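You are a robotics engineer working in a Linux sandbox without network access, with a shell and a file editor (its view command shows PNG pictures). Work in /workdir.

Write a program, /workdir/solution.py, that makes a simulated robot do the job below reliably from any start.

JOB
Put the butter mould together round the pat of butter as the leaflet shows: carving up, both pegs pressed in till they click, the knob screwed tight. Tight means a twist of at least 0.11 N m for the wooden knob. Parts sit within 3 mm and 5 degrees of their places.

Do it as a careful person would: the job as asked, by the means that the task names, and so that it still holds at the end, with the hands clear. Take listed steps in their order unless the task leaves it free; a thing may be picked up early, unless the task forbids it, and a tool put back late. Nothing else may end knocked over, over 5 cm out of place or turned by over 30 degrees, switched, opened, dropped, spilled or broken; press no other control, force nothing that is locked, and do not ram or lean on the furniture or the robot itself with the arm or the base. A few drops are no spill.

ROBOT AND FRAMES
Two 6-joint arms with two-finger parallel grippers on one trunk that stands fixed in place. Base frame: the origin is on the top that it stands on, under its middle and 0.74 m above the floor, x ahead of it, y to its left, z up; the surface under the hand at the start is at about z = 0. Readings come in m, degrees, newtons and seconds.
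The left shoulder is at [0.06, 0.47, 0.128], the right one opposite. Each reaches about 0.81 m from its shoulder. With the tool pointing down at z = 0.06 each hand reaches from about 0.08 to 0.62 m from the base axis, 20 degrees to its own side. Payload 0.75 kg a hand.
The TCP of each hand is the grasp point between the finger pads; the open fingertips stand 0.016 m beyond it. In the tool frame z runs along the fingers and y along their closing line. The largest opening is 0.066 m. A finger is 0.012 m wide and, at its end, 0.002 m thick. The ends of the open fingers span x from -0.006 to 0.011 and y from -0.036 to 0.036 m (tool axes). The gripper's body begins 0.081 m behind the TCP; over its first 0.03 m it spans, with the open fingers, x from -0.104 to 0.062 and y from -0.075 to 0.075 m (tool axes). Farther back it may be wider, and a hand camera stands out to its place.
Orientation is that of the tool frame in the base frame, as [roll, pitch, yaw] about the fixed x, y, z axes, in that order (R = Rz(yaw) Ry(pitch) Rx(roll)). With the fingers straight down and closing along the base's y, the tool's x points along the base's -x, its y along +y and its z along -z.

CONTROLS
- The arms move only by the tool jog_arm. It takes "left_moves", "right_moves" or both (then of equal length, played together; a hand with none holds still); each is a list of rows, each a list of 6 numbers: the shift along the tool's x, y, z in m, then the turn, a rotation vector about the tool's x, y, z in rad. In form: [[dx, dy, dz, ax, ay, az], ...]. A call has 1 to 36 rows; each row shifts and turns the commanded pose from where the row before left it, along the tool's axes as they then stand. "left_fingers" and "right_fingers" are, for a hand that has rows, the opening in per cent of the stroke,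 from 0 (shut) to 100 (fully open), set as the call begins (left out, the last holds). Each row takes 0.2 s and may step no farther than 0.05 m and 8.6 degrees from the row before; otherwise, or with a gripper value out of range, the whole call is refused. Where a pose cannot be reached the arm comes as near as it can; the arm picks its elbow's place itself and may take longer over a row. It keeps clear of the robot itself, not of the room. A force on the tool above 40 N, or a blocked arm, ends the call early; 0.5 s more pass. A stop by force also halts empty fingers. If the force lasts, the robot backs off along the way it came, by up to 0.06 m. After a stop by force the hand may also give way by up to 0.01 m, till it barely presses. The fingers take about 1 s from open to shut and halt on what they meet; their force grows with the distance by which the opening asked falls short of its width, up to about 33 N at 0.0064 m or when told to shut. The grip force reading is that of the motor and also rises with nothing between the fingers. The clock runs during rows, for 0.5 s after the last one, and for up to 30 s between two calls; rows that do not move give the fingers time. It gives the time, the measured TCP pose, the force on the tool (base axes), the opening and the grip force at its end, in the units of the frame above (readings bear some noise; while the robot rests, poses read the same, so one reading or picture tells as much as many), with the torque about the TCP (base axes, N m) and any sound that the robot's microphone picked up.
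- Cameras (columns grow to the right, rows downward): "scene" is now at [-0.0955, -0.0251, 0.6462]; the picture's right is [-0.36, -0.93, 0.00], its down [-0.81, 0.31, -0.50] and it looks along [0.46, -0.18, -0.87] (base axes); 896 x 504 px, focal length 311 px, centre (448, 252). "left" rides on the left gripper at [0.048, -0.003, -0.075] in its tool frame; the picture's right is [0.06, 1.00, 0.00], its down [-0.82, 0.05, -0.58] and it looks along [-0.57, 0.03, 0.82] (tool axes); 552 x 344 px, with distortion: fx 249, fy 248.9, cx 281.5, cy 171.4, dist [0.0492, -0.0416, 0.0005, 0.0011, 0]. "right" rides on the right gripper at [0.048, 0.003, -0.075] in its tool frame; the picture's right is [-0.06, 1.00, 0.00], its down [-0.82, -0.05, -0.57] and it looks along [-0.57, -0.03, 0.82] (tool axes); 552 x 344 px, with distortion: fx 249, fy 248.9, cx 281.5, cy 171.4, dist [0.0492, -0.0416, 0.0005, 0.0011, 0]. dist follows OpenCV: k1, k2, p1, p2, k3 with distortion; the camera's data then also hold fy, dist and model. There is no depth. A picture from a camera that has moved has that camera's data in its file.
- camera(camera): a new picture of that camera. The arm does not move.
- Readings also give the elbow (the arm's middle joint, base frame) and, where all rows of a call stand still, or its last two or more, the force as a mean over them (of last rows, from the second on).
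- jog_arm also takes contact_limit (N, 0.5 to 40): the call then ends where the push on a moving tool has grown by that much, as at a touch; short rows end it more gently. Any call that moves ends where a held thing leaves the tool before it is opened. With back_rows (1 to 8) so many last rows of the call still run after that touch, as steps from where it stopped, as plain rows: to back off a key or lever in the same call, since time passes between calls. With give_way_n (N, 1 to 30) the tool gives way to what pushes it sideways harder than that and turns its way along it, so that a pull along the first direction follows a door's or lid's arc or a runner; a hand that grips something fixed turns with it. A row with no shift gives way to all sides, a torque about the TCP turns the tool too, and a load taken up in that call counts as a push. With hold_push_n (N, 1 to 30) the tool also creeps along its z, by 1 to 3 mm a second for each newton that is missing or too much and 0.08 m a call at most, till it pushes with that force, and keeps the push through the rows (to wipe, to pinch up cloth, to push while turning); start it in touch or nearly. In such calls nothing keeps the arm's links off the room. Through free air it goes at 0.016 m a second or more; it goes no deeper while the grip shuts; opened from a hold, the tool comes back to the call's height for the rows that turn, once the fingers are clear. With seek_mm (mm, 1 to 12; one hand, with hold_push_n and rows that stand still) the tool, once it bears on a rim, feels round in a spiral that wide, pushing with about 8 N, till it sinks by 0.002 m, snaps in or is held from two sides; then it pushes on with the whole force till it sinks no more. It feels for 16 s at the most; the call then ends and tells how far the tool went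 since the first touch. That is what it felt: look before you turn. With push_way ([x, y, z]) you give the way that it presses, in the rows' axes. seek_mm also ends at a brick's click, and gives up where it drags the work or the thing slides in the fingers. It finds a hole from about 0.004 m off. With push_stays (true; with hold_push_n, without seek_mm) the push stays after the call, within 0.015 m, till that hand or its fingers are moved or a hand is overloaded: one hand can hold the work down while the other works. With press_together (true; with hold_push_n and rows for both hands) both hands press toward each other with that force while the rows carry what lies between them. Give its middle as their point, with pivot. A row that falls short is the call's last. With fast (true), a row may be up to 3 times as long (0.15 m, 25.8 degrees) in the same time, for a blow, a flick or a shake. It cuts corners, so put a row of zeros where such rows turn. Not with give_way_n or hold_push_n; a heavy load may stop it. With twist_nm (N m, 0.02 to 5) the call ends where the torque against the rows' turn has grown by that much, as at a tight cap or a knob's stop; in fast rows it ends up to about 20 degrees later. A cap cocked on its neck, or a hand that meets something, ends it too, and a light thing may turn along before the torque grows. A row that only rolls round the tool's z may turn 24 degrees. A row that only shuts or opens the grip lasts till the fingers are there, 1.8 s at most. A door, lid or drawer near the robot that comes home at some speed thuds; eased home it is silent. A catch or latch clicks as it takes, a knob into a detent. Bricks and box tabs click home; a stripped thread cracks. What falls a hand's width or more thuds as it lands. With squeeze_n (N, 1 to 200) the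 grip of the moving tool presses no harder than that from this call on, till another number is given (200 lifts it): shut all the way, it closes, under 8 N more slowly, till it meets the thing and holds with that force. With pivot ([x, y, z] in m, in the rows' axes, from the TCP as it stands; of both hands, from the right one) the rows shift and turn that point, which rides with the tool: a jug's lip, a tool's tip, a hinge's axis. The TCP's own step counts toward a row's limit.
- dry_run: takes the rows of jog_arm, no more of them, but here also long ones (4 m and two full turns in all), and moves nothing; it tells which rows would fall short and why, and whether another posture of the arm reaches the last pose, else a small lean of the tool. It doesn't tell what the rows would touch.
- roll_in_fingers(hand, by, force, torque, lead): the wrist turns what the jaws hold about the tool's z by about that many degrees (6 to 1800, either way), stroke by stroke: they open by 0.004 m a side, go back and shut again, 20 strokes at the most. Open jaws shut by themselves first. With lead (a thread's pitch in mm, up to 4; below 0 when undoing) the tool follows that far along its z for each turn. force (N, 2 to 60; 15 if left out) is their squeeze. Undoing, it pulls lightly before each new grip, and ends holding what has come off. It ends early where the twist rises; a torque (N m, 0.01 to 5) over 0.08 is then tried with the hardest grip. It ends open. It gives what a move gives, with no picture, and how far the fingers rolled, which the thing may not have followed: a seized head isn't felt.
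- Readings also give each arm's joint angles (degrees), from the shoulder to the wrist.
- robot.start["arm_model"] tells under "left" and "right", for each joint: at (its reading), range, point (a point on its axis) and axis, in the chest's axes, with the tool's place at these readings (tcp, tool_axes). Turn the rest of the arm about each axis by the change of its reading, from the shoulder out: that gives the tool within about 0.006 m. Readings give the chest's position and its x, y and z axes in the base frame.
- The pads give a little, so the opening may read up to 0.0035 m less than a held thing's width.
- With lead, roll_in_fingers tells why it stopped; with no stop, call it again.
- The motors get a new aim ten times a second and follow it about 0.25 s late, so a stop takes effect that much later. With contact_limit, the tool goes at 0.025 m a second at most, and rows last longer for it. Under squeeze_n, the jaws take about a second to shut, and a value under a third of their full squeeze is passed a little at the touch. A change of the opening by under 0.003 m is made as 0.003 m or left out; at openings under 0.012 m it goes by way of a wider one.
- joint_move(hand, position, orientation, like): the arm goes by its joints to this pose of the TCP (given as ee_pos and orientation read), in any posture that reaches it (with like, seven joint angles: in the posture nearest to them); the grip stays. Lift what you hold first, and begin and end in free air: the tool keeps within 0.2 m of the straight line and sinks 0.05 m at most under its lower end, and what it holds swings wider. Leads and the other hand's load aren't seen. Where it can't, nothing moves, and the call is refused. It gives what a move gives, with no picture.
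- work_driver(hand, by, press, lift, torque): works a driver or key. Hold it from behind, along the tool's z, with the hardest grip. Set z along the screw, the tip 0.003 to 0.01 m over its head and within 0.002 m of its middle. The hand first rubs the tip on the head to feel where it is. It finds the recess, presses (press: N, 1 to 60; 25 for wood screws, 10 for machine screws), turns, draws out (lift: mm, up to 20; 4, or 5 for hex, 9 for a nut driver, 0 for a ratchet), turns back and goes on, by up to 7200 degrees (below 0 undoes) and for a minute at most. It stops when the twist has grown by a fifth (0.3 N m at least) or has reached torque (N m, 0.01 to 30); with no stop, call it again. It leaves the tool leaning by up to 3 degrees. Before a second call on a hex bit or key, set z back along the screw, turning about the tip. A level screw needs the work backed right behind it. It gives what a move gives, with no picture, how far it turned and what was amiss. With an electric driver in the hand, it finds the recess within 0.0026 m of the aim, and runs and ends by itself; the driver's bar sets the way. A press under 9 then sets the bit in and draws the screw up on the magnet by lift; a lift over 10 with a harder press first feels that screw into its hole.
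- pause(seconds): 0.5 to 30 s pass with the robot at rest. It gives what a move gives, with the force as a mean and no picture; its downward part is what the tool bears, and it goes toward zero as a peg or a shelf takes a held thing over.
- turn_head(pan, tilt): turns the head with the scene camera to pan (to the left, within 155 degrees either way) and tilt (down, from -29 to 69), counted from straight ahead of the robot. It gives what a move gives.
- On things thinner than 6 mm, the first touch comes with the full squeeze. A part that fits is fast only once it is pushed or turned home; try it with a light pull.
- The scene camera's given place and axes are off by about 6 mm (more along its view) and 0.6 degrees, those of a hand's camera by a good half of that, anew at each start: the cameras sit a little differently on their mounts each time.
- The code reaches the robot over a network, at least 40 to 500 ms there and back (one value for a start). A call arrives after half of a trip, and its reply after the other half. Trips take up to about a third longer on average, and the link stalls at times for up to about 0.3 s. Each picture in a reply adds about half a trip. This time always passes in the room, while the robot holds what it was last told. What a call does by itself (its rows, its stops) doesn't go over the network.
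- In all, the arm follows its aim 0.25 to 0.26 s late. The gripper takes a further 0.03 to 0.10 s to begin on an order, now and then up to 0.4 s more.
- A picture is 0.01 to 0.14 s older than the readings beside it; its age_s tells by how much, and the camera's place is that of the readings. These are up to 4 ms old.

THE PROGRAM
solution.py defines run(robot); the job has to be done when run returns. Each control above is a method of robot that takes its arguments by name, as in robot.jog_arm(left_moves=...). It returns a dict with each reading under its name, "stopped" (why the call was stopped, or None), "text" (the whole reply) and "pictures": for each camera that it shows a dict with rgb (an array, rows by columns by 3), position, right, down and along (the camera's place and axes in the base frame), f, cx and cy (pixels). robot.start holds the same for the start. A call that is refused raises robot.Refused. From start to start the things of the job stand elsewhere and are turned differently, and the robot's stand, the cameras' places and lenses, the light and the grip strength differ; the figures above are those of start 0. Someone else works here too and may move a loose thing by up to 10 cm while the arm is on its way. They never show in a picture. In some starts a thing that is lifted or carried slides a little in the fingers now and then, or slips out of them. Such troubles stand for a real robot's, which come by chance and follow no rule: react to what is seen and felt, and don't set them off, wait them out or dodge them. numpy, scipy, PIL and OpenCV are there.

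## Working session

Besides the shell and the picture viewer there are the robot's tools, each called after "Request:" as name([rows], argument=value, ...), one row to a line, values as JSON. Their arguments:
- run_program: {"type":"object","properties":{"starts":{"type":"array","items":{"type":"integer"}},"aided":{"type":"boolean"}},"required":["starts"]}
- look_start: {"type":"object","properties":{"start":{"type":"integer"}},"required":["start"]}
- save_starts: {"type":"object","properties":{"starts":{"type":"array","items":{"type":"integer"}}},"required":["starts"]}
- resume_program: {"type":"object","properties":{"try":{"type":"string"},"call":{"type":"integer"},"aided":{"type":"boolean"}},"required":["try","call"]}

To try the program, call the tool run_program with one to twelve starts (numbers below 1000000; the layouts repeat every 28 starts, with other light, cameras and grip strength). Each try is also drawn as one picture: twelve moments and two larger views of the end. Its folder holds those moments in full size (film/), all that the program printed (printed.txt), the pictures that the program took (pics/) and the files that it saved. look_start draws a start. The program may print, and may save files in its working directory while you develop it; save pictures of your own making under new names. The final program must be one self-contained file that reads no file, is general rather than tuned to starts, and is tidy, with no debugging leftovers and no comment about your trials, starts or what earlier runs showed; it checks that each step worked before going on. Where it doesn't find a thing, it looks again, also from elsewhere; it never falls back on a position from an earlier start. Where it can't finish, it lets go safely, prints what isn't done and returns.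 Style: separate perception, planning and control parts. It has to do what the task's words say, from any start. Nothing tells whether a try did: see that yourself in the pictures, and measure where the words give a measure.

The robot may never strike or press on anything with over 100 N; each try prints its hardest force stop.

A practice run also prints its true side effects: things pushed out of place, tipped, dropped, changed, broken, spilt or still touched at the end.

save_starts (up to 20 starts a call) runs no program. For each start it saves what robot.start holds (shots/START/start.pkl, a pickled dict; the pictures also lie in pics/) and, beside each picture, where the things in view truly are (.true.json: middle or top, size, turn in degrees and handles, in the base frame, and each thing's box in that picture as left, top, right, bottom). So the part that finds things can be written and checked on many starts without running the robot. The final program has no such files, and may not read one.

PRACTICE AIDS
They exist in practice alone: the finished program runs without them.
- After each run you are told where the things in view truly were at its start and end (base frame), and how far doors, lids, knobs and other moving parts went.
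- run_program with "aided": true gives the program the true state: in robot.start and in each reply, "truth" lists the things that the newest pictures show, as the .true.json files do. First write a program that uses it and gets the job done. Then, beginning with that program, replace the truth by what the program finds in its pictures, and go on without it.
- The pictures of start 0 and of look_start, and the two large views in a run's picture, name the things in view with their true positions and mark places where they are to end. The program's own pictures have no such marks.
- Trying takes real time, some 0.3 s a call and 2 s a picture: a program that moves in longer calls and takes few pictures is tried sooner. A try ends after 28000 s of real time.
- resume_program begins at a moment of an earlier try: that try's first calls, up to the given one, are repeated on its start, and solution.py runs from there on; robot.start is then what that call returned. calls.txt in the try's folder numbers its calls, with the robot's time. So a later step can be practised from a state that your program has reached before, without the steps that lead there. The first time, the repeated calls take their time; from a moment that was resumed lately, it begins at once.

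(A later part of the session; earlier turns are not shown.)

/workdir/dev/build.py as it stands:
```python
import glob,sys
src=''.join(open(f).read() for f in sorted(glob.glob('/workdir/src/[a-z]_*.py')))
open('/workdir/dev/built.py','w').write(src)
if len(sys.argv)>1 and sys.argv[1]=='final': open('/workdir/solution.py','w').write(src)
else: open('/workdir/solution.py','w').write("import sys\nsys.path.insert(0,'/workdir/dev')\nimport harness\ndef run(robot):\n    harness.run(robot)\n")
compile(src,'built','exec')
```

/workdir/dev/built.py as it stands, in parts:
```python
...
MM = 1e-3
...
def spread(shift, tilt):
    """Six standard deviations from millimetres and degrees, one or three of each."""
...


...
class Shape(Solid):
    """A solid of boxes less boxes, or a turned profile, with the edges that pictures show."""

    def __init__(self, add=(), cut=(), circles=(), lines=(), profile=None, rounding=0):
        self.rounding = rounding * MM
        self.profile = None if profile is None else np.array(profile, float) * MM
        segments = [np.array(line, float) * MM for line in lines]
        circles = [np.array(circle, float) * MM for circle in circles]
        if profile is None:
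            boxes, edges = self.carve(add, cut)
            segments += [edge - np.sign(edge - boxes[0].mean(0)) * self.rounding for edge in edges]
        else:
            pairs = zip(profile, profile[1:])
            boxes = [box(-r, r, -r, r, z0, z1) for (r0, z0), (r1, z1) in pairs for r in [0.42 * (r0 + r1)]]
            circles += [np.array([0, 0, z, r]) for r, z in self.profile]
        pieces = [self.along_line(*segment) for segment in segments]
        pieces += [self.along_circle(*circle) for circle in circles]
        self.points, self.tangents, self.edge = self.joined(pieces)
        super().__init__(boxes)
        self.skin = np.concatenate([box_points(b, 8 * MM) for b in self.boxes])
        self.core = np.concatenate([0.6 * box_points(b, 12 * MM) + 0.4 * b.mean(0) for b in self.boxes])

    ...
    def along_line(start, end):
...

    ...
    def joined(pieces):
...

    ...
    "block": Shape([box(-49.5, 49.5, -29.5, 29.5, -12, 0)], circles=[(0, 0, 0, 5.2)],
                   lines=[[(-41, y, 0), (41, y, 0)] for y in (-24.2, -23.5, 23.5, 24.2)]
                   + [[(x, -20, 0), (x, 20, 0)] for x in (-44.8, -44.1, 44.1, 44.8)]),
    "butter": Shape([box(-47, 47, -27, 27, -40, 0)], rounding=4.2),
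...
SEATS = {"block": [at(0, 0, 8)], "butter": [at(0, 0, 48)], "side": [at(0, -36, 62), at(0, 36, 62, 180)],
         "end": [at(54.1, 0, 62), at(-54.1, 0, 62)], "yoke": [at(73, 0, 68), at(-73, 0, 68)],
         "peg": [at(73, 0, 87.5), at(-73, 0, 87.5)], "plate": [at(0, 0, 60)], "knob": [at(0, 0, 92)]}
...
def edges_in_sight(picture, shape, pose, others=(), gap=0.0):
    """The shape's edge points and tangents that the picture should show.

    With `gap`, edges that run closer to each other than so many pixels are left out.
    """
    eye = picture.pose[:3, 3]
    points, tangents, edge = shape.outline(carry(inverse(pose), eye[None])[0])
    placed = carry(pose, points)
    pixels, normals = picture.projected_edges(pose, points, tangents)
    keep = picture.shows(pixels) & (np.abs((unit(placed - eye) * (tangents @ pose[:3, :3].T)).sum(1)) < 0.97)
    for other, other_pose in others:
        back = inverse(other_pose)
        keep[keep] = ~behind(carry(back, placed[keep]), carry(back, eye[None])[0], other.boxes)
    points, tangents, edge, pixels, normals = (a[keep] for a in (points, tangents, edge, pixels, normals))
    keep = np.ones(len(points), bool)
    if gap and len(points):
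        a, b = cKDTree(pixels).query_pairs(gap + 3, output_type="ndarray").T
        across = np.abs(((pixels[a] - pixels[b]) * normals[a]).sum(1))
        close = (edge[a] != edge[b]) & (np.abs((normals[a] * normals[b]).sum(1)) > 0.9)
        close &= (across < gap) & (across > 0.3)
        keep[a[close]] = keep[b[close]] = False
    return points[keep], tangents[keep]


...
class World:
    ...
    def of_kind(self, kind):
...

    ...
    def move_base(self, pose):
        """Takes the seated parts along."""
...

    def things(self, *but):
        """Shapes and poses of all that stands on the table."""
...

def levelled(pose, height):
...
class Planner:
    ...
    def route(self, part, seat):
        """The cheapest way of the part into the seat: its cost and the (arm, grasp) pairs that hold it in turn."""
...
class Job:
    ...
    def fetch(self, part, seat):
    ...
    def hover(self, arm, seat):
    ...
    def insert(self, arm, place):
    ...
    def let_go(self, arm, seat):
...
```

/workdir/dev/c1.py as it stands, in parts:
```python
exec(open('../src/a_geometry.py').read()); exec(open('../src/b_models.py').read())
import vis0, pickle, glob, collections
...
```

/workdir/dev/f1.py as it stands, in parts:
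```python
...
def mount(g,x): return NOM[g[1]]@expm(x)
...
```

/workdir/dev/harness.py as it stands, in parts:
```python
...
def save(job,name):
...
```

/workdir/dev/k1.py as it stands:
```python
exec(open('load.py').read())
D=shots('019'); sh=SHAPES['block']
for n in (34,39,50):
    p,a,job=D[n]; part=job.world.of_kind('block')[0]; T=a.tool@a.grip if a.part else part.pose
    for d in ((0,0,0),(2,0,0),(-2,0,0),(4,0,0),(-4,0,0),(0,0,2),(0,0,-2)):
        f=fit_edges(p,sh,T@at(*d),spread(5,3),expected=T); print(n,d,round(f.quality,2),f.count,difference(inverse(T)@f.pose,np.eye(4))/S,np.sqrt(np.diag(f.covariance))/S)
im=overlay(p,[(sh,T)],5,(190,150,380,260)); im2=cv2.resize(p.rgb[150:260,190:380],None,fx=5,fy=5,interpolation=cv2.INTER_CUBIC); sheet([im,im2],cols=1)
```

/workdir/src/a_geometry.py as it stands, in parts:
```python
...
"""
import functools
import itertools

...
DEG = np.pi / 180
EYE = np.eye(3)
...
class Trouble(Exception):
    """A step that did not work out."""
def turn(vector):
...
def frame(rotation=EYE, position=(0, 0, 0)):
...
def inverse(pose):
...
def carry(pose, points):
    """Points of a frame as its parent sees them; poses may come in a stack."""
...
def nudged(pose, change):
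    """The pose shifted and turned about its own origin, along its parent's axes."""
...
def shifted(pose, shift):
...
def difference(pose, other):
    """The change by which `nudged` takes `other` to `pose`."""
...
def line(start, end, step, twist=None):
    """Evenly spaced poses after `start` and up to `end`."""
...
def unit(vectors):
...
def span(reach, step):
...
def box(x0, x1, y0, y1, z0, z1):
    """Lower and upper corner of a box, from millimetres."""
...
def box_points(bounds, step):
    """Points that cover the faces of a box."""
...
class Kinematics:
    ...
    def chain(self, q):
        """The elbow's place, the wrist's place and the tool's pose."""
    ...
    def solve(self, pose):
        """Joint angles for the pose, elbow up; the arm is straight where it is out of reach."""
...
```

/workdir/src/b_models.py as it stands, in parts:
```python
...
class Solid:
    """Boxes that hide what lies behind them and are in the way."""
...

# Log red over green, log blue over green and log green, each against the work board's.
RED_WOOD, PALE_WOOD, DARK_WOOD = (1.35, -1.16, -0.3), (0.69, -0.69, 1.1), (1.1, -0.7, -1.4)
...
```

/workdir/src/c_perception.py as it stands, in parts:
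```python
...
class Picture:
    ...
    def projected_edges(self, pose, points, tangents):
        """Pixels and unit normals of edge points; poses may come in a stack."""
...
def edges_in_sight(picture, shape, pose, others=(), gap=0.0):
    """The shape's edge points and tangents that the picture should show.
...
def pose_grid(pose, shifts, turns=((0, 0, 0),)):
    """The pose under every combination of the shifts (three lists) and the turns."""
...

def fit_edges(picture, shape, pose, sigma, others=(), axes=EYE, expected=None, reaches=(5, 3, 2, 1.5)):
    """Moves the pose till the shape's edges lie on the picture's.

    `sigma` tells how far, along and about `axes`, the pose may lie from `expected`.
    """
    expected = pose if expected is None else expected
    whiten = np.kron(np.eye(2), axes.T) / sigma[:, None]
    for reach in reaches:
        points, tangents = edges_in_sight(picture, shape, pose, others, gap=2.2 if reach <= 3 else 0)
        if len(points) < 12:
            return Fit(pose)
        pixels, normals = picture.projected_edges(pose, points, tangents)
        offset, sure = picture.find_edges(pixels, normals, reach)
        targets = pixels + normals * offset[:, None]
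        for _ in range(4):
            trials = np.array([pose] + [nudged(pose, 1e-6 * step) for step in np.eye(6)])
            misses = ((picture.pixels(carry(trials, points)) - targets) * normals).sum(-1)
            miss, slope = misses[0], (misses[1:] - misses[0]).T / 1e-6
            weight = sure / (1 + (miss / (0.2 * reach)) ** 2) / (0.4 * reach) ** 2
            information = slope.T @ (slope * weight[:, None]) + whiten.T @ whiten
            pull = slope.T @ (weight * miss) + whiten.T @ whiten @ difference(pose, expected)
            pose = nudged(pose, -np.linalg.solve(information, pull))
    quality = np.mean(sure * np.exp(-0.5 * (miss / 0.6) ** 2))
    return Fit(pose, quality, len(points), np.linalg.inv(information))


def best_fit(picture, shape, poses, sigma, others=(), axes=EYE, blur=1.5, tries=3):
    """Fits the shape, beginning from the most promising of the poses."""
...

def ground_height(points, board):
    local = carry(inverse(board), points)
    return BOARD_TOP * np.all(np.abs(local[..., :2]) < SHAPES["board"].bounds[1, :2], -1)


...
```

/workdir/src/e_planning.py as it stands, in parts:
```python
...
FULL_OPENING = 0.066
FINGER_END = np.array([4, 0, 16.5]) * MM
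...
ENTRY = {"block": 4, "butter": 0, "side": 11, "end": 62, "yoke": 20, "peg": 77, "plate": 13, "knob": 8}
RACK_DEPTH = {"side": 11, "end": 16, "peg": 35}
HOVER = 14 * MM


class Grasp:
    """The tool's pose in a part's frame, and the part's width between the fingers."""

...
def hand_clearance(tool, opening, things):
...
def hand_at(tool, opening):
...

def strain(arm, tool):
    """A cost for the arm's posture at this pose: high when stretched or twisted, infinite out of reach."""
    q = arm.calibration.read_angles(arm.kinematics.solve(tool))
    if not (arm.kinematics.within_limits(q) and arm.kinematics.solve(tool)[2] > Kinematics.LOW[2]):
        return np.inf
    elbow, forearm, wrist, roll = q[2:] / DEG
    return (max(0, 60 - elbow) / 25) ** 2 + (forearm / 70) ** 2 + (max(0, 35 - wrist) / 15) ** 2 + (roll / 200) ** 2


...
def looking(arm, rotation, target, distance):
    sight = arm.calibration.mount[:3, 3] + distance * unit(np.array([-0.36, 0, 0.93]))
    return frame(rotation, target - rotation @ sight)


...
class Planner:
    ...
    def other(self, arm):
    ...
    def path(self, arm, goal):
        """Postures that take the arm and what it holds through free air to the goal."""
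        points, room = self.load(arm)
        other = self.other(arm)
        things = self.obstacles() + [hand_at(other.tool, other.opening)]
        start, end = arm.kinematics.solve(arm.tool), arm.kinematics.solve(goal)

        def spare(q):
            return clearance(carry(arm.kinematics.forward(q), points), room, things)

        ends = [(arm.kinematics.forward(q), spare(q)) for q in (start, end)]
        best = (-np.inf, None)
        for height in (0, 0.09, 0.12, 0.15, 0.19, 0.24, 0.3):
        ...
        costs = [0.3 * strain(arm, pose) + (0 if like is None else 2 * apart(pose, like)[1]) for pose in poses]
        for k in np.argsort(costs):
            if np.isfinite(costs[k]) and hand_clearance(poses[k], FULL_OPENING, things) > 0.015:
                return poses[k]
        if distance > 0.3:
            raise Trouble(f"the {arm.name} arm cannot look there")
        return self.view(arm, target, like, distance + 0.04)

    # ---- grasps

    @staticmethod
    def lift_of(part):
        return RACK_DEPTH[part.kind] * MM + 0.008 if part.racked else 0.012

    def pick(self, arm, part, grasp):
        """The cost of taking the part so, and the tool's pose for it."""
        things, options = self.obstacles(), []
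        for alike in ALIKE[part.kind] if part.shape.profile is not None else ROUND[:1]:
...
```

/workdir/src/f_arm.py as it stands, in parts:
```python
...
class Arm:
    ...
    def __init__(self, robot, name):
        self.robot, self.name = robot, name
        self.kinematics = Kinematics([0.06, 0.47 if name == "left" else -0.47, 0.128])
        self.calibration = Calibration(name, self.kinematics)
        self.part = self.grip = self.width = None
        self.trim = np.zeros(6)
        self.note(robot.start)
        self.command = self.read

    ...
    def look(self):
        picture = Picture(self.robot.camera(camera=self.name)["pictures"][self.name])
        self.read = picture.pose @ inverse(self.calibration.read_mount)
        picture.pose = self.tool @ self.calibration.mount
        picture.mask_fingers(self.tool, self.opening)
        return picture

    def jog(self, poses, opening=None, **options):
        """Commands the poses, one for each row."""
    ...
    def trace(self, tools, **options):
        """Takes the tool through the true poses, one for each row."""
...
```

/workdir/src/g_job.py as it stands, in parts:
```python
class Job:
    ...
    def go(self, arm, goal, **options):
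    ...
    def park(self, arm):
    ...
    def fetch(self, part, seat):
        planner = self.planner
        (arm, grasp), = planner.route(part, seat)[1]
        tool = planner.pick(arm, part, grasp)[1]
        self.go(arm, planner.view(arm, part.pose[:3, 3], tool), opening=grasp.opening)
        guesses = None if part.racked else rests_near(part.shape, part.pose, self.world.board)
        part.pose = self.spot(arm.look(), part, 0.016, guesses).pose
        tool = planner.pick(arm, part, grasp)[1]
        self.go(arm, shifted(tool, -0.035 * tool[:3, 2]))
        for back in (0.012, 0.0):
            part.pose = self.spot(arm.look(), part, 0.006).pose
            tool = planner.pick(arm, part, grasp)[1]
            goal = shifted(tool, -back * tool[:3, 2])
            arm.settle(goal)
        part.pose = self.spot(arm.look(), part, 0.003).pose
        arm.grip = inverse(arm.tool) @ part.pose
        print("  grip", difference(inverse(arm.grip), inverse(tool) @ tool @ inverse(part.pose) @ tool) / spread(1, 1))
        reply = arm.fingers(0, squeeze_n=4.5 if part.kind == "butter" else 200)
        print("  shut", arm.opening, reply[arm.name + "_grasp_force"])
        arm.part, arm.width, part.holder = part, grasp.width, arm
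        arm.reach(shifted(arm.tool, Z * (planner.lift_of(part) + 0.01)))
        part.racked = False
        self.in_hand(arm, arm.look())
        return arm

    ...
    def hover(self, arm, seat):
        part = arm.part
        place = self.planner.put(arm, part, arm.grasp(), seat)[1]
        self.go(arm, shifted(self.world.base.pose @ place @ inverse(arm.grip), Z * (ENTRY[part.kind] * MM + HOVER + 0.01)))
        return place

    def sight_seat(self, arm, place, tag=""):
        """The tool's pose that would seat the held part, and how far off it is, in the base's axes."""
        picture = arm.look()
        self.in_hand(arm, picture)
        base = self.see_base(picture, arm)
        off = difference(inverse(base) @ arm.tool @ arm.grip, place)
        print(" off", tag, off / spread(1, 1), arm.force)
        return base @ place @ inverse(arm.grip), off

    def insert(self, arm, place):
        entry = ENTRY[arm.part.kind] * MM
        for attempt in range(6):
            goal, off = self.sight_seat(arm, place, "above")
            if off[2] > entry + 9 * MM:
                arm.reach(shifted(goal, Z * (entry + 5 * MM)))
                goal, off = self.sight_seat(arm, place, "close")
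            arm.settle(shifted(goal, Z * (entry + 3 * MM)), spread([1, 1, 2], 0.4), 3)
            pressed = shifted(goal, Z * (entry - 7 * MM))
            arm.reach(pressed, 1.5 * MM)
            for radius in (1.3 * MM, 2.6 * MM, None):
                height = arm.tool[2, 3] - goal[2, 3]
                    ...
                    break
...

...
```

View /tmp/a.png

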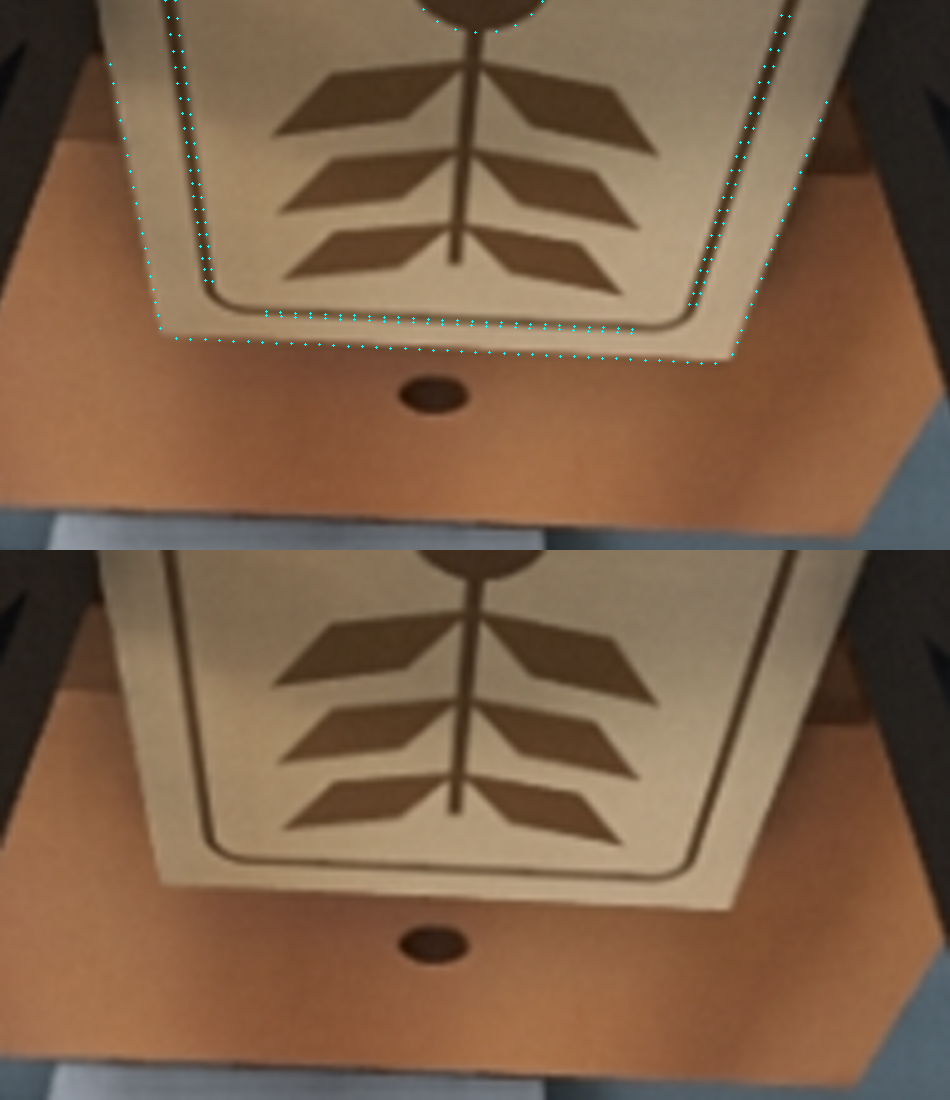

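```bash
cd /workdir; python - <<'E'
s=open('src/b_models.py').read()
s=s.replace('''circles=(), lines=(), profile=None, rounding=0):''','''circles=(), lines=(), marks=(), profile=None, rounding=0):''')
s=s.replace('''        self.points, self.tangents, self.edge = self.joined(pieces)
''','''        marks = [self.along_line(*np.array(mark, float) * MM) for mark in marks]
        self.points, self.tangents, edge = self.joined(marks + pieces)
        self.edge = edge - len(marks)
''')
s=s.replace('''with the edges that pictures show."""''','''with the edges that pictures show.

    Marks are thin lines that help to find the shape but not to measure it; their edge numbers are negative.
    """''')
s=s.replace('''lines=[[(-41, y, 0), (41, y, 0)] for y in (-24.2, -23.5, 23.5, 24.2)]
                   + [[(x, -20, 0), (x, 20, 0)] for x in (-44.8, -44.1, 44.1, 44.8)]),''','''marks=[[(-41, y, 0), (41, y, 0)] for y in (-23.9, 23.9)]
                   + [[(x, -20, 0), (x, 20, 0)] for x in (-44.4, 44.4)]),''')
open('src/b_models.py','w').write(s)
s=open('src/c_perception.py').read()
s=s.replace("    keep = np.ones(len(points), bool)\n    if gap","    keep = (edge >= 0) | (gap == 0)\n    if gap")
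s=s.replace("With `gap`, edges that run closer to each other than so many pixels are left out.","With `gap`, marks and edges that run closer to each other than so many pixels are left out.")
open('src/c_perception.py','w').write(s)
E
cd dev; python build.py; python k1.py; cat > exp.py <<'E'
from built import *
import built,harness,time,pickle
from harness import save
RESUME=('019_start28','butter')
S=spread(1,1)
def step(job,kind):
    w=job.world; free=[s for s in SEATS[kind] if not any(p.seat is not None and np.allclose(p.seat[:3,3],s[:3,3]) for p in w.of_kind(kind))]
    c,part,seat=min(((job.planner.route(p,s)[0],p,s) for p in w.of_kind(kind) if p.seat is None for s in free),key=lambda t:t[0])
    print('==',kind,c)
    a=job.fetch(part,seat); place=job.hover(a,seat); save(job,f'{kind}{len(free)}held'); job.insert(a,place); job.let_go(a,place); save(job,f'{kind}{len(free)}')
def main(job):
    for k in ('side','side'): step(job,k)
E
```

```text
34 (0, 0, 0) 0.95 145 [ 0.37  0.14  0.94  0.62 -0.18 -0.06] [0.14 0.06 0.12 0.29 0.15 0.08]
34 (2, 0, 0) 0.95 145 [ 0.37  0.14  0.94  0.62 -0.18 -0.06] [0.14 0.06 0.12 0.29 0.15 0.08]
34 (-2, 0, 0) 0.8 142 [-3.44  0.13  0.86  0.6   0.23 -0.03] [0.21 0.08 0.13 0.42 0.21 0.08]
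34 (4, 0, 0) 0.95 145 [ 0.38  0.14  0.94  0.61 -0.17 -0.06] [0.14 0.06 0.12 0.29 0.15 0.08]
34 (-4, 0, 0) 0.81 141 [-5.28  0.08  0.85  0.96  0.16 -0.03] [0.23 0.09 0.13 0.41 0.23 0.08]
34 (0, 0, 2) 0.95 145 [ 0.37  0.14  0.94  0.62 -0.18 -0.06] [0.14 0.06 0.12 0.29 0.15 0.08]
34 (0, 0, -2) 0.8 141 [-3.45  0.13  0.86  0.58  0.22 -0.03] [0.22 0.08 0.13 0.42 0.22 0.08]
39 (0, 0, 0) 0.95 134 [-0.24  0.04  0.09  0.14 -0.26 -0.05] [0.11 0.05 0.07 0.2  0.09 0.05]
39 (2, 0, 0) 0.95 134 [-0.24  0.04  0.09  0.14 -0.26 -0.05] [0.11 0.05 0.07 0.2  0.09 0.05]
39 (-2, 0, 0) 0.95 134 [-0.24  0.04  0.09  0.14 -0.26 -0.05] [0.11 0.05 0.07 0.2  0.09 0.05]
39 (4, 0, 0) 0.54 168 [ 4.08 -1.16 -0.04  6.   -0.12 -0.03] [0.07 0.1  0.09 0.5  0.2  0.06]
39 (-4, 0, 0) 0.79 132 [-4.11  0.05  0.03  0.1  -0.17 -0.04] [0.2  0.08 0.07 0.29 0.14 0.06]
39 (0, 0, 2) 0.95 134 [-0.24  0.04  0.09  0.14 -0.26 -0.05] [0.11 0.05 0.07 0.2  0.09 0.05]
39 (0, 0, -2) 0.7 136 [-2.43  0.2  -0.41  0.39  0.69  0.37] [0.28 0.09 0.09 0.29 0.16 0.07]
50 (0, 0, 0) 0.95 125 [-0.38 -0.04  0.16 -0.05  0.49 -0.08] [0.05 0.13 0.07 0.08 0.21 0.06]
50 (2, 0, 0) 0.95 125 [-0.38 -0.04  0.16 -0.05  0.49 -0.08] [0.05 0.13 0.07 0.08 0.21 0.06]
50 (-2, 0, 0) 0.95 125 [-0.38 -0.04  0.16 -0.04  0.49 -0.08] [0.05 0.13 0.07 0.08 0.21 0.06]
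50 (4, 0, 0) 0.56 163 [ 4.24  0.08  0.21 -0.67  0.39 -0.09] [0.14 0.04 0.09 0.13 0.72 0.06]
50 (-4, 0, 0) 0.78 123 [-4.23  0.    0.17 -0.18  0.55 -0.07] [0.07 0.23 0.08 0.13 0.31 0.06]
50 (0, 0, 2) 0.95 125 [-0.38 -0.04  0.16 -0.05  0.49 -0.08] [0.05 0.13 0.07 0.08 0.21 0.06]
50 (0, 0, -2) 0.95 125 [-0.38 -0.04  0.16 -0.05  0.49 -0.08] [0.05 0.13 0.07 0.08 0.21 0.06]
```

Request:
resume_program(try="019_start28", call=79)

```text
start 28: the program ran to its end; ended at 337 s after 60 calls; force stops 0; side effects: mould side0 is still touched; picture: runs/020_start28/film.png
truly, at the start (base frame, m): butter mould base middle [0.315, -0.06, 0.022], turned -90.0 degrees; carved print block middle [0.235, 0.264, 0.018], turned 169.0 degrees; butter pat middle [0.385, 0.116, 0.034], turned 1.0 degrees; grooved side board middle [0.423, -0.295, 0.052], turned -90.0 degrees; grooved side board middle [0.487, -0.295, 0.052], turned -90.0 degrees; end board middle [0.295, -0.221, 0.043], turned -90.0 degrees; end board middle [0.295, -0.269, 0.043], turned -90.0 degrees; clamp yoke middle [0.19, -0.256, 0.023], turned 128.0 degrees; clamp yoke middle [0.272, -0.431, 0.029], turned 172.0 degrees; press plate middle [0.48, 0.14, 0.022], turned -90.0 degrees; locking peg middle [0.465, -0.032, 0.06], turned -90.0 degrees; locking peg middle [0.465, -0.088, 0.06], turned -90.0 degrees; wooden knob middle [0.401, 0.306, 0.028], turned -9.0 degrees; work board middle [0.38, -0.06, 0.024], turned -90.0 degrees; butter mould leaflet middle [0.645, 0.21, 0.133], turned -90.0 degrees
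truly, at the end (base frame, m): butter mould base middle [0.315, -0.06, 0.022], turned -90.0 degrees; carved print block middle [0.316, -0.06, 0.034], turned -90.0 degrees; butter pat middle [0.316, -0.059, 0.06], turned -90.0 degrees; grooved side board middle [0.281, -0.079, 0.077], turned -90.0 degrees; grooved side board middle [0.487, -0.295, 0.052], turned -90.0 degrees; end board middle [0.295, -0.221, 0.043], turned -90.0 degrees; end board middle [0.295, -0.269, 0.043], turned -90.0 degrees; clamp yoke middle [0.19, -0.256, 0.023], turned 128.0 degrees; clamp yoke middle [0.272, -0.431, 0.029], turned 172.0 degrees; press plate middle [0.48, 0.14, 0.022], turned -90.0 degrees; locking peg middle [0.465, -0.032, 0.06], turned -90.0 degrees; locking peg middle [0.465, -0.088, 0.06], turned -90.0 degrees; wooden knob middle [0.401, 0.306, 0.028], turned -9.0 degrees; work board middle [0.38, -0.06, 0.024], turned -90.0 degrees
8]
   settle [ 0.23  1.25 -0.19 -0.05 -0.11 -0.04]
   settle [-0.49 -0.13 -1.61 -0.26 -0.02 -0.14]
   height 1.6 [ 1.9   1.19 12.56  0.88 -0.34 -0.05]
   height 0.9 [ 1.8   1.39 11.94  0.79 -0.36  0.15]
   height -0.2 [ 1.41  1.08 10.84  0.88 -0.44 -0.17]
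  held 0.44 149 [ 1.7   0.2   1.34  0.   -0.31 -0.18]
  base 0.98 44 [ 0.2   0.17  0.28 -0.03 -0.    0.01]
 off above [-0.86 -1.13 14.38 -0.34 -1.09  0.  ] [ 2.4  5.6 -0.6]
   settle [-0.16  1.28  0.77  0.12  0.04 -0.15]
   settle [-0.39 -0.33  0.22 -0.05 -0.19  0.23]
   height -2.4 [ 0.3   1.7   8.62  0.57 -0.1  -0.03]
   height -2.9 [-0.2   1.11  8.13  0.56 -0.   -0.02]
   height -3.5 [-0.02 -0.27  7.5   0.26  0.07  0.09]
  held 0.25 158 [-0.84 -0.22 -2.65  0.2   1.98  0.12]
  base 0.99 26 [-0.19 -0.05  0.27 -0.09 -0.03 -0.07]
 off in [ 2.19 -1.47  9.96 -0.7   0.58 -0.25] [-2.2 -2.7  9.4]
  held 0.26 158 [ 0.85 -0.08 -0.03 -0.1  -0.24  0.08]
  base 0.98 41 [ 0.19 -0.1   0.32 -0.06  0.    0.05]
 off above [ 2.4  -2.   17.62 -0.62  0.14 -0.51] [3.7 8.3 0.5]
   settle [-1.77 -0.58  0.28 -0.07 -0.15 -0.04]
   settle [-0.54 -0.67  0.91  0.03 -0.05 -0.02]
   height -1.4 [ 0.35  1.74  9.64  0.58 -0.22  0.03]
   height -1.0 [-1.07  0.76  9.95  0.57 -0.12  0.04]
   height -1.3 [-0.53  1.13  9.67  0.88 -0.3  -0.1 ]
  held 0.3 147 [ 1.37 -0.16  1.32  0.04 -1.65 -0.18]
  base 0.98 43 [-0.14  0.28  0.17 -0.06  0.    0.01]
 off above [ 0.03 -0.01 16.16 -0.39 -2.67  0.07] [ 4.   7.3 -0.1]
   settle [ 0.28  1.21 -0.22  0.21 -0.15  0.25]
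   settle [-0.04 -0.27 -0.64 -0.1   0.03  0.17]
   height -3.2 [-0.03  0.17  7.79  0.49 -0.03 -0.25]
  held 0.29 152 [-1.37 -0.   -0.92 -0.05 -0.12 -0.18]
  base 0.99 24 [ 0.15 -0.25  0.28 -0.05 -0.03 -0.03]
 off in [ 2.27 -0.97  8.35 -0.65 -1.44 -0.01] [-2.9 -5.9  7.5]
Traceback (most recent call last):
  File "/workdir/dev/harness.py", line 37, in run
    try: exp.main(job)
         ~~~~~~~~^^^^^
  File "/workdir/dev/exp.py", line 12, in main
    for k in ('side','side'): step(job,k)
                              ~~~~^^^^^^^
  File "/workdir/dev/exp.py", line 10, in step
    a=job.fetch(part,seat); place=job.hover(a,seat); save(job,f'{kind}{len(free)}held'); job.insert(a,place); job.let_go(a,place); save(job,f'{kind}{len(free)}')
                                                                                         ~~~~~~~~~~^^^^^^^^^
  File "/workdir/dev/built.py", line 1351, in insert
    raise Trouble("no way in")
built.Trouble: no way in
[ck end call 139 t=337 real 88 robot 84]
```

```bash
cd /workdir; cat $(ls -d runs/* | tail -1)/printed.txt | head -24
```

```text
== side 1.866044723078874
  spot side 0.93 208 [-1.16 -4.39 -0.22 -0.04 -0.81 -0.38]
  spot side 0.92 160 [-0.03  1.43 -1.14  0.27 -0.13 -0.04]
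   settle [-0.91  0.6   0.32  0.21 -0.11 -0.01]
   settle [-0.92 -0.58  1.01  0.11  0.07 -0.01]
   settle [ 0.66  0.78 -0.33 -0.08 -0.12 -0.11]
  spot side 0.88 154 [-0.01  0.21 -0.02  0.14  0.14  0.04]
   settle [ 0.96  0.72 -0.53  0.09  0.03 -0.07]
   settle [ 0.65  0.62  0.37  0.1  -0.06 -0.06]
  spot side 0.83 153 [-0.02  0.63  0.01 -0.08 -0.11 -0.03]
  grip [ 0.87 -0.51 -0.05  0.04  0.02 -0.07]
  shut 0.0112 24.6
  held 0.81 128 [ 0.66  0.58  0.25 -0.13  0.01  0.03]
[ck side2held call 94 t=224 real 15 robot 13]
  held 0.46 140 [-2.5  -0.12  5.95 -0.68 -2.79  0.31]
  base 0.99 44 [-0.51 -0.96  0.29 -0.15 -0.02  0.08]
 off above [ 2.83  0.38 28.01  0.95 -2.95 -0.41] [-0.5 -1.2 -3.5]
  held 0.53 146 [-6.27 -0.07  2.04 -0.04  2.1  -0.02]
  base 0.95 45 [ 0.08  0.09  0.04 -0.11 -0.05  0.01]
 off close [ 6.09  0.01 14.73  0.09  1.88  0.01] [1.8 1.6 1.2]
   settle [-0.01  0.31  1.48  0.16 -0.21 -0.04]
   height -3.6 [-1.21  2.37  7.39  0.66 -0.16  0.27]
  held 0.38 148 [-3.77 -0.08 -2.14 -0.06  2.9  -0.21]
  base 0.99 41 [-0.07  0.15  0.21 -0.12  0.02 -0.  ]
```

```bash
cd /workdir; python dev/show.py 020 0 3 4 5
```

```text
[81, 83, 87, 90, 93, 95, 97, 101, 103, 109, 117, 124, 126, 133, 138]
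```

View /tmp/a.png

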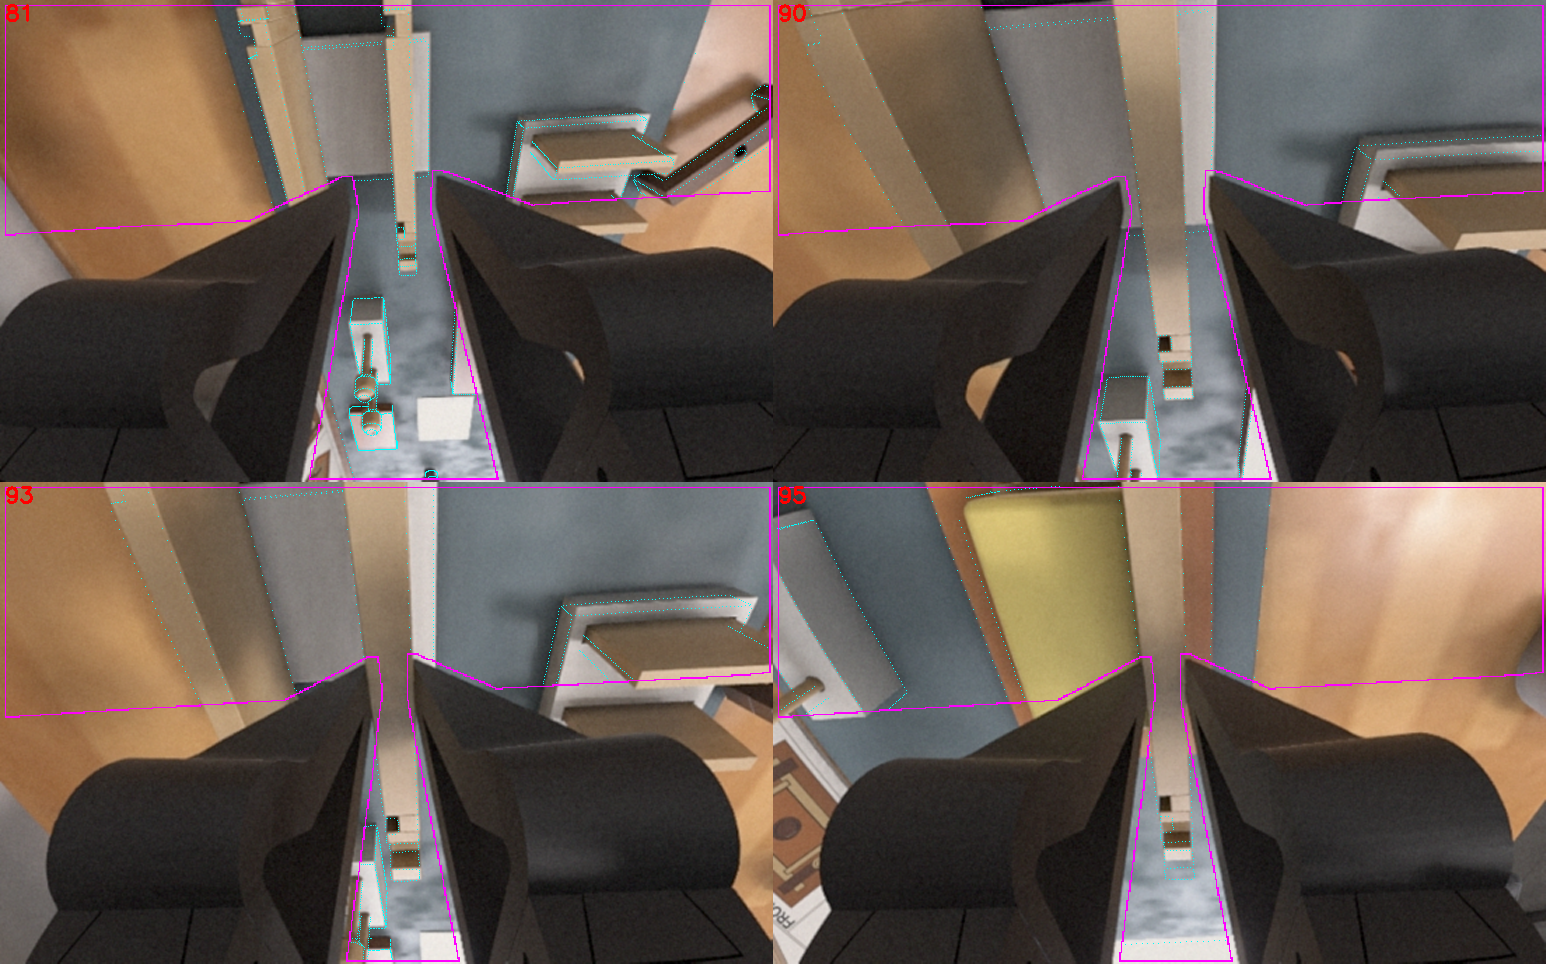

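```bash
cd /workdir
python - <<'E'
s=open('src/c_perception.py').read()
s=s.replace('''def fit_edges(picture''','''def edge_slopes(picture, pose, points, normals):
    """The pixels of edge points, and how they move along their normals as the pose is nudged."""
    trials = np.array([pose] + [nudged(pose, 1e-6 * step) for step in np.eye(6)])
    pixels = picture.pixels(carry(trials, points))
    return pixels[0], ((pixels[1:] - pixels[0]) * normals).sum(-1).T / 1e-6


def doubt(picture, shape, pose, spots, others):
    """How unsure a fit to this view would leave the places of the shape at the given spots."""
    points, tangents = edges_in_sight(picture, shape, pose, others, gap=3)
    information = np.diag(spread(5, 5) ** -2)
    if len(points):
        slope = edge_slopes(picture, pose, points, picture.projected_edges(pose, points, tangents)[1])[1]
        information += slope.T @ slope / 4
    motions = [np.c_[EYE, np.cross(arm, EYE)] for arm in spots - pose[:3, 3]]
    return np.sqrt(np.mean([np.trace(m @ np.linalg.solve(information, m.T)) for m in motions]))


def fit_edges(picture''')
s=s.replace('''            trials = np.array([pose] + [nudged(pose, 1e-6 * step) for step in np.eye(6)])
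            misses = ((picture.pixels(carry(trials, points)) - targets) * normals).sum(-1)
            miss, slope = misses[0], (misses[1:] - misses[0]).T / 1e-6
''','''            pixels, slope = edge_slopes(picture, pose, points, normals)
            miss = ((pixels - targets) * normals).sum(1)
''')
open('src/c_perception.py','w').write(s)

s=open('src/e_planning.py').read()
s=s.replace('''def strain(arm, tool):''','''def arm_at(arm, tool, opening):
    """The hand and the forearm as things that are in the way."""
    elbow, wrist, _ = arm.kinematics.chain(arm.kinematics.solve(tool))
    along = unit(elbow - wrist)
    across = unit(np.cross(along, Z))
    return [hand_at(tool, opening), (FOREARM, frame(np.array([along, across, np.cross(along, across)]).T, wrist))]


def strain(arm, tool):''')
s=s.replace("things = self.obstacles() + [hand_at(other.tool, other.opening)]","things = self.obstacles() + arm_at(other, other.tool, other.opening)")
s=s.replace('''    # ---- grasps
''','''    def watch(self, holder, tool):
        """A pose from which the free arm's camera best measures the held part, with the tool there, on the base."""
        arm, base, shape = self.other(holder), self.world.base, holder.part.shape
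        pose = tool @ holder.grip
        feet = carry(pose, box_points(shape.bounds, 1)[::2])
        target = 0.7 * carry(pose, shape.bounds.mean(0)[None])[0] + 0.3 * base.pose[:3, 3]
        holding = [thing for lift in (0.03, 0, -ENTRY[holder.part.kind] * MM)
                   for thing in arm_at(holder, shifted(tool, Z * lift), holder.opening)] + [(shape, pose)]
        obstacles, camera, options = self.obstacles(), copy.copy(arm.picture), []
        toward = target - arm.kinematics.shoulder
        for swing, slant, spin in itertools.product(span(60, 30), (35, 50, 65), span(180, 60)[1:]):
            rotation = (turn(Z * (np.arctan2(toward[1], toward[0]) + swing * DEG)) @ turn(-Y * slant * DEG)
                        @ np.diag([-1.0, 1, -1]) @ turn(Z * spin * DEG) @ turn(Y * SIGHT))
            for distance in (0.17, 0.2, 0.24, 0.29):
                view = looking(arm, rotation, target, distance)
                cost = strain(arm, view)
                if (cost < 6 and hand_clearance(view, FULL_OPENING, holding) > 0.025
                        and hand_clearance(view, FULL_OPENING, obstacles) > 0.015):
                    options.append((cost, view))
                    break
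        best, hidden = (np.inf, None), self.world.things(base) + [hand_at(tool, holder.opening)]
        for cost, view in sorted(options, key=lambda option: option[0])[:40]:
            camera.pose = view @ arm.calibration.mount
            unsure = np.hypot(doubt(camera, shape, pose, feet, hidden),
                              doubt(camera, base.shape, base.pose, feet, hidden + [(shape, pose)]))
            best = min(best, (unsure * (1 + cost / 20), view), key=lambda option: option[0])
        print("  watch", len(options), best[0] / MM)
        if best[1] is None:
            raise Trouble(f"the {arm.name} arm cannot watch")
        return best[1]

    # ---- grasps
''')
s=s.replace("sight = arm.calibration.mount[:3, 3] + distance * unit(np.array([-0.36, 0, 0.93]))","sight = arm.calibration.mount[:3, 3] + distance * turn(-Y * SIGHT) @ Z")
s=s.replace("HOVER = 14 * MM\n","HOVER = 14 * MM\n\n# How far a hand's camera looks aside from the fingers' line to see just past their tips.\nSIGHT = 21 * DEG\n")
open('src/e_planning.py','w').write(s)
s=open('src/b_models.py').read()
s=s.replace("# Log red over green","FOREARM = Solid([box(-30, 330, -35, 35, -35, 35)])\n\n# Log red over green")
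open('src/b_models.py','w').write(s)
s=open('src/a_geometry.py').read()
s=s.replace("import functools\n","import copy\nimport functools\n")
open('src/a_geometry.py','w').write(s)
s=open('src/f_arm.py').read()
s=s.replace("        return picture\n","        self.picture = picture if self.opening > FULL_OPENING - 2 * MM else self.picture\n        return picture\n").replace("self.part = self.grip = self.width = None","self.part = self.grip = self.width = self.picture = None")
open('src/f_arm.py','w').write(s)

s=open('src/g_job.py').read()
a=s.index("    def sight_seat"); b=s.index("    def insert")
s=s[:a]+'''    def sight_seat(self, arm, place, tag="", slack=2 * MM):
        """The tool's pose that would seat the held part, and how far off it is, in the base's axes."""
        world, base, part, tool = self.world, self.world.base, arm.part, arm.tool
        picture = self.planner.other(arm).look()
        hand = [hand_at(tool, arm.opening)]
        grid = pose_grid(base.pose, [span(0.008, 0.002)] * 2 + [[0]], np.outer(span(2 * DEG, DEG), Z))
        fit = best_fit(picture, base.shape, grid, spread([5, 5, 3], [1, 1, 2]),
                       world.things(base) + hand + [(part.shape, tool @ arm.grip)], blur=2)
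        print("  base", round(fit.quality, 2), fit.count, difference(fit.pose, base.pose) / spread(1, 1))
        world.move_base(levelled(fit.pose, base.pose[2, 3]))
        picture.pose = base.pose @ inverse(fit.pose) @ picture.pose
        fit = fit_held(picture, part.shape, tool, arm.grip, slack, world.things() + hand)
        grip = inverse(tool) @ fit.pose
        print("  held", round(fit.quality, 2), fit.count, difference(grip, arm.grip) / spread(1, 1))
        arm.grip = grip
        off = difference(inverse(base.pose) @ fit.pose, place)
        print(" off", tag, off / spread(1, 1), arm.force)
        return base.pose @ place @ inverse(arm.grip), off

'''+s[b:]
s=s.replace('''        self.go(arm, shifted(self.world.base.pose @ place @ inverse(arm.grip), Z * (ENTRY[part.kind] * MM + HOVER + 0.01)))
''','''        entering = shifted(self.world.base.pose @ place @ inverse(arm.grip), Z * ENTRY[part.kind] * MM)
        self.go(arm, shifted(entering, Z * (HOVER + 0.01)))
        self.go(self.planner.other(arm), self.planner.watch(arm, entering), opening=FULL_OPENING)
        self.sight_seat(arm, place, "first", 12 * MM)
''')
s=s.replace('''        planner = self.planner
        (arm, grasp), = planner.route(part, seat)[1]
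''','''        planner = self.planner
        (arm, grasp), = planner.route(part, seat)[1]
        self.park(planner.other(arm))
''')
open('src/g_job.py','w').write(s)
s=open('src/c_perception.py').read()
s=s.replace('''def ground_height(''','''def fit_held(picture, shape, tool, grip, slack, others):
    """Fits a part that may have slid by `slack` between the fingers, and swung about their closing line."""
    step = max(slack / 6, MM)
    shifts = pose_grid(np.eye(4), [span(slack, step), span(2 * MM, 2 * MM), span(slack, step)],
                       np.outer(span(slack / MM * 1.5 * DEG, step / MM * DEG), Y))
    pads = frame(position=FINGER_END - Z * 5 * MM)
    return best_fit(picture, shape, tool @ pads @ shifts @ inverse(pads) @ grip, spread([5, 2, 5], [1, 5, 1]),
                    others, tool[:3, :3], blur=max(1.2, step / MM), tries=4)


def ground_height(''')
open('src/c_perception.py','w').write(s)
E
cd dev; python build.py; python - <<'E'
s=open('exp.py').read()
s=s.replace("def main(job):\n","def main(job):\n    for a in job.arms: a.picture=None\n    job.arms[0].jog([job.arms[0].command]*5,FULL_OPENING)\n    for a in job.arms: a.look()\n")
open('exp.py','w').write(s)
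E
```

```text
(no output)
```

Request:
resume_program(try="019_start28", call=79)

```text
start 28: the program ran to its end; ended at 307 s after 51 calls; force stops 0; side effects: mould side1 is still touched; picture: runs/021_start28/film.png
truly, at the start (base frame, m): butter mould base middle [0.315, -0.06, 0.022], turned -90.0 degrees; carved print block middle [0.235, 0.264, 0.018], turned 169.0 degrees; butter pat middle [0.385, 0.116, 0.034], turned 1.0 degrees; grooved side board middle [0.423, -0.295, 0.052], turned -90.0 degrees; grooved side board middle [0.487, -0.295, 0.052], turned -90.0 degrees; end board middle [0.295, -0.221, 0.043], turned -90.0 degrees; end board middle [0.295, -0.269, 0.043], turned -90.0 degrees; clamp yoke middle [0.19, -0.256, 0.023], turned 128.0 degrees; clamp yoke middle [0.272, -0.431, 0.029], turned 172.0 degrees; press plate middle [0.48, 0.14, 0.022], turned -90.0 degrees; locking peg middle [0.465, -0.032, 0.06], turned -90.0 degrees; locking peg middle [0.465, -0.088, 0.06], turned -90.0 degrees; wooden knob middle [0.401, 0.306, 0.028], turned -9.0 degrees; work board middle [0.38, -0.06, 0.024], turned -90.0 degrees; butter mould leaflet middle [0.645, 0.21, 0.133], turned -90.0 degrees
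truly, at the end (base frame, m): butter mould base middle [0.315, -0.06, 0.022], turned -90.0 degrees; carved print block middle [0.316, -0.06, 0.034], turned -90.0 degrees; butter pat middle [0.315, -0.059, 0.06], turned -90.0 degrees; grooved side board middle [0.279, -0.059, 0.058], turned -90.0 degrees; grooved side board middle [0.485, -0.296, 0.078], turned -90.0 degrees; end board middle [0.295, -0.221, 0.043], turned -90.0 degrees; end board middle [0.295, -0.269, 0.043], turned -90.0 degrees; clamp yoke middle [0.19, -0.256, 0.023], turned 128.0 degrees; clamp yoke middle [0.272, -0.431, 0.029], turned 172.0 degrees; press plate middle [0.48, 0.14, 0.022], turned -90.0 degrees; locking peg middle [0.465, -0.032, 0.06], turned -90.0 degrees; locking peg middle [0.465, -0.088, 0.06], turned -90.0 degrees; wooden knob middle [0.401, 0.306, 0.028], turned -9.0 degrees; work board middle [0.38, -0.06, 0.024], turned -90.0 degrees
1.  -0.3]
  base 0.77 274 [ 0.02 -0.08 -0.66  0.   -0.19 -0.02]
  held 0.83 422 [ 0.16 -0.2   0.08 -0.34  0.28 -0.01]
 off close [-1.15  0.04 12.27  0.33  0.49 -0.05] [ 1.3  2.  -2.4]
   settle [ 0.9   0.24  2.36 -0.03  0.04 -0.12]
   settle [ 1.52  0.03  0.35  0.08 -0.16 -0.04]
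   settle [-0.2   0.05 -0.04 -0.03  0.04 -0.04]
   height -0.1 [ 0.95  1.23 10.95  0.34 -0.32 -0.1 ]
   height -0.0 [ 0.88  1.32 10.98  0.66 -0.42  0.18]
   height -0.1 [ 0.68  1.53 10.89  0.65 -0.32  0.18]
  base 0.78 271 [ 0.16  0.13 -0.61  0.01 -0.19 -0.06]
  held 0.84 419 [ 0.12 -0.09  0.2   0.32  1.    0.14]
 off above [ 2.18 -1.3  18.52 -0.63  0.44  0.16] [ 1.1  2.4 -0.3]
   settle [-1.43 -1.57 -0.49  0.06  0.13 -0.21]
   settle [-0.35 -0.7   2.28  0.09 -0.17  0.01]
   settle [ 0.28  0.09  1.39  0.19 -0.16  0.01]
   height -5.3 [-0.41 -0.3   5.71  0.02 -0.04  0.02]
  base 0.76 269 [ 0.05  0.07 -0.65 -0.   -0.19 -0.01]
  held 0.83 405 [ 0.79  0.8   0.21 -0.45  0.55 -0.24]
 off in [-1.25  1.06 -0.84  0.3   0.24  0.3 ] [1.2 3.2 5.2]
[ck side2 call 117 t=276 real 50 robot 44]
== side 2.3231676222155553
  spot side 0.92 209 [-2.97 -4.05 -1.67 -1.14  0.04 -0.38]
  spot side 0.92 164 [ 0.76 -1.05 -0.31  0.3   0.07  0.06]
   settle [ 0.96 -0.04 -2.26 -0.08  0.25  0.1 ]
   settle [ 0.53  0.26 -0.25 -0.06 -0.04  0.12]
  spot side 0.92 158 [ 0.03 -0.38  0.38  0.06 -0.08  0.02]
   settle [ 0.26  0.46  0.56  0.13 -0.29 -0.06]
  spot side 0.91 156 [ 0.13 -0.22  0.24  0.33  0.37 -0.  ]
  grip [ 0.82 -0.72 -0.52 -0.28 -0.12 -0.03]
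  shut 0.0112 25.1
  held 0.85 126 [ 1.76 -0.91 -2.05  0.04  0.31  0.27]
Traceback (most recent call last):
  File "/workdir/dev/harness.py", line 37, in run
    try: exp.main(job)
         ~~~~~~~~^^^^^
  File "/workdir/dev/exp.py", line 15, in main
    for k in ('side','side'): step(job,k)
                              ~~~~^^^^^^^
  File "/workdir/dev/exp.py", line 10, in step
    a=job.fetch(part,seat); place=job.hover(a,seat); save(job,f'{kind}{len(free)}held'); job.insert(a,place); job.let_go(a,place); save(job,f'{kind}{len(free)}')
                                  ~~~~~~~~~^^^^^^^^
  File "/workdir/dev/built.py", line 1390, in hover
    entering = shifted(self.world.base.pose @ place @ inverse(arm.grip), Z * ENTRY[part.kind] * MM)
                       ~~~~~~~~~~~~~~~~~~~~~^~~~~~~
ValueError: matmul: Input operand 1 does not have enough dimensions (has 0, gufunc core with signature (n?,k),(k,m?)->(n?,m?) requires 1)
[ck end call 130 t=306 real 61 robot 54]
```

```bash
cd /workdir; grep -v "settle\|spot" $(ls -d runs/* | tail -1)/printed.txt | head -24
```

```text
== side 1.866044723078874
  grip [-0.27  0.27  0.9   0.01  0.05 -0.21]
  shut 0.0112 24.9
  held 0.83 128 [ 0.44 -0.32 -0.31  0.15 -0.14  0.19]
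  watch 26 1.3537474835792371
  base 0.71 289 [-0.42 -0.2  -0.57 -0.07  0.07  0.11]
  held 0.82 414 [ 2.71  0.35 -2.34 -1.02  0.27  0.02]
 off first [-3.18  0.98 35.34  1.18  0.4  -0.25] [ 0.5  1.  -0.3]
[ck side2held call 97 t=232 real 23 robot 19]
  base 0.72 289 [ 0.04  0.1  -0.55 -0.06  0.06  0.02]
  held 0.82 417 [-0.19 -0.16 -0.09 -0.13  0.06  0.01]
 off above [-3.09  0.86 35.42  1.31  0.46 -0.28] [ 0.5  1.  -0.3]
  base 0.77 274 [ 0.02 -0.08 -0.66  0.   -0.19 -0.02]
  held 0.83 422 [ 0.16 -0.2   0.08 -0.34  0.28 -0.01]
 off close [-1.15  0.04 12.27  0.33  0.49 -0.05] [ 1.3  2.  -2.4]
   height -0.1 [ 0.95  1.23 10.95  0.34 -0.32 -0.1 ]
   height -0.0 [ 0.88  1.32 10.98  0.66 -0.42  0.18]
   height -0.1 [ 0.68  1.53 10.89  0.65 -0.32  0.18]
  base 0.78 271 [ 0.16  0.13 -0.61  0.01 -0.19 -0.06]
  held 0.84 419 [ 0.12 -0.09  0.2   0.32  1.    0.14]
 off above [ 2.18 -1.3  18.52 -0.63  0.44  0.16] [ 1.1  2.4 -0.3]
   height -5.3 [-0.41 -0.3   5.71  0.02 -0.04  0.02]
  base 0.76 269 [ 0.05  0.07 -0.65 -0.   -0.19 -0.01]
  held 0.83 405 [ 0.79  0.8   0.21 -0.45  0.55 -0.24]
```

```bash
cd /workdir; python dev/show.py 021 8 11
```

```text
[81, 82, 84, 86, 89, 91, 94, 97, 98, 100, 108, 114, 120, 122, 125, 127, 130]
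```

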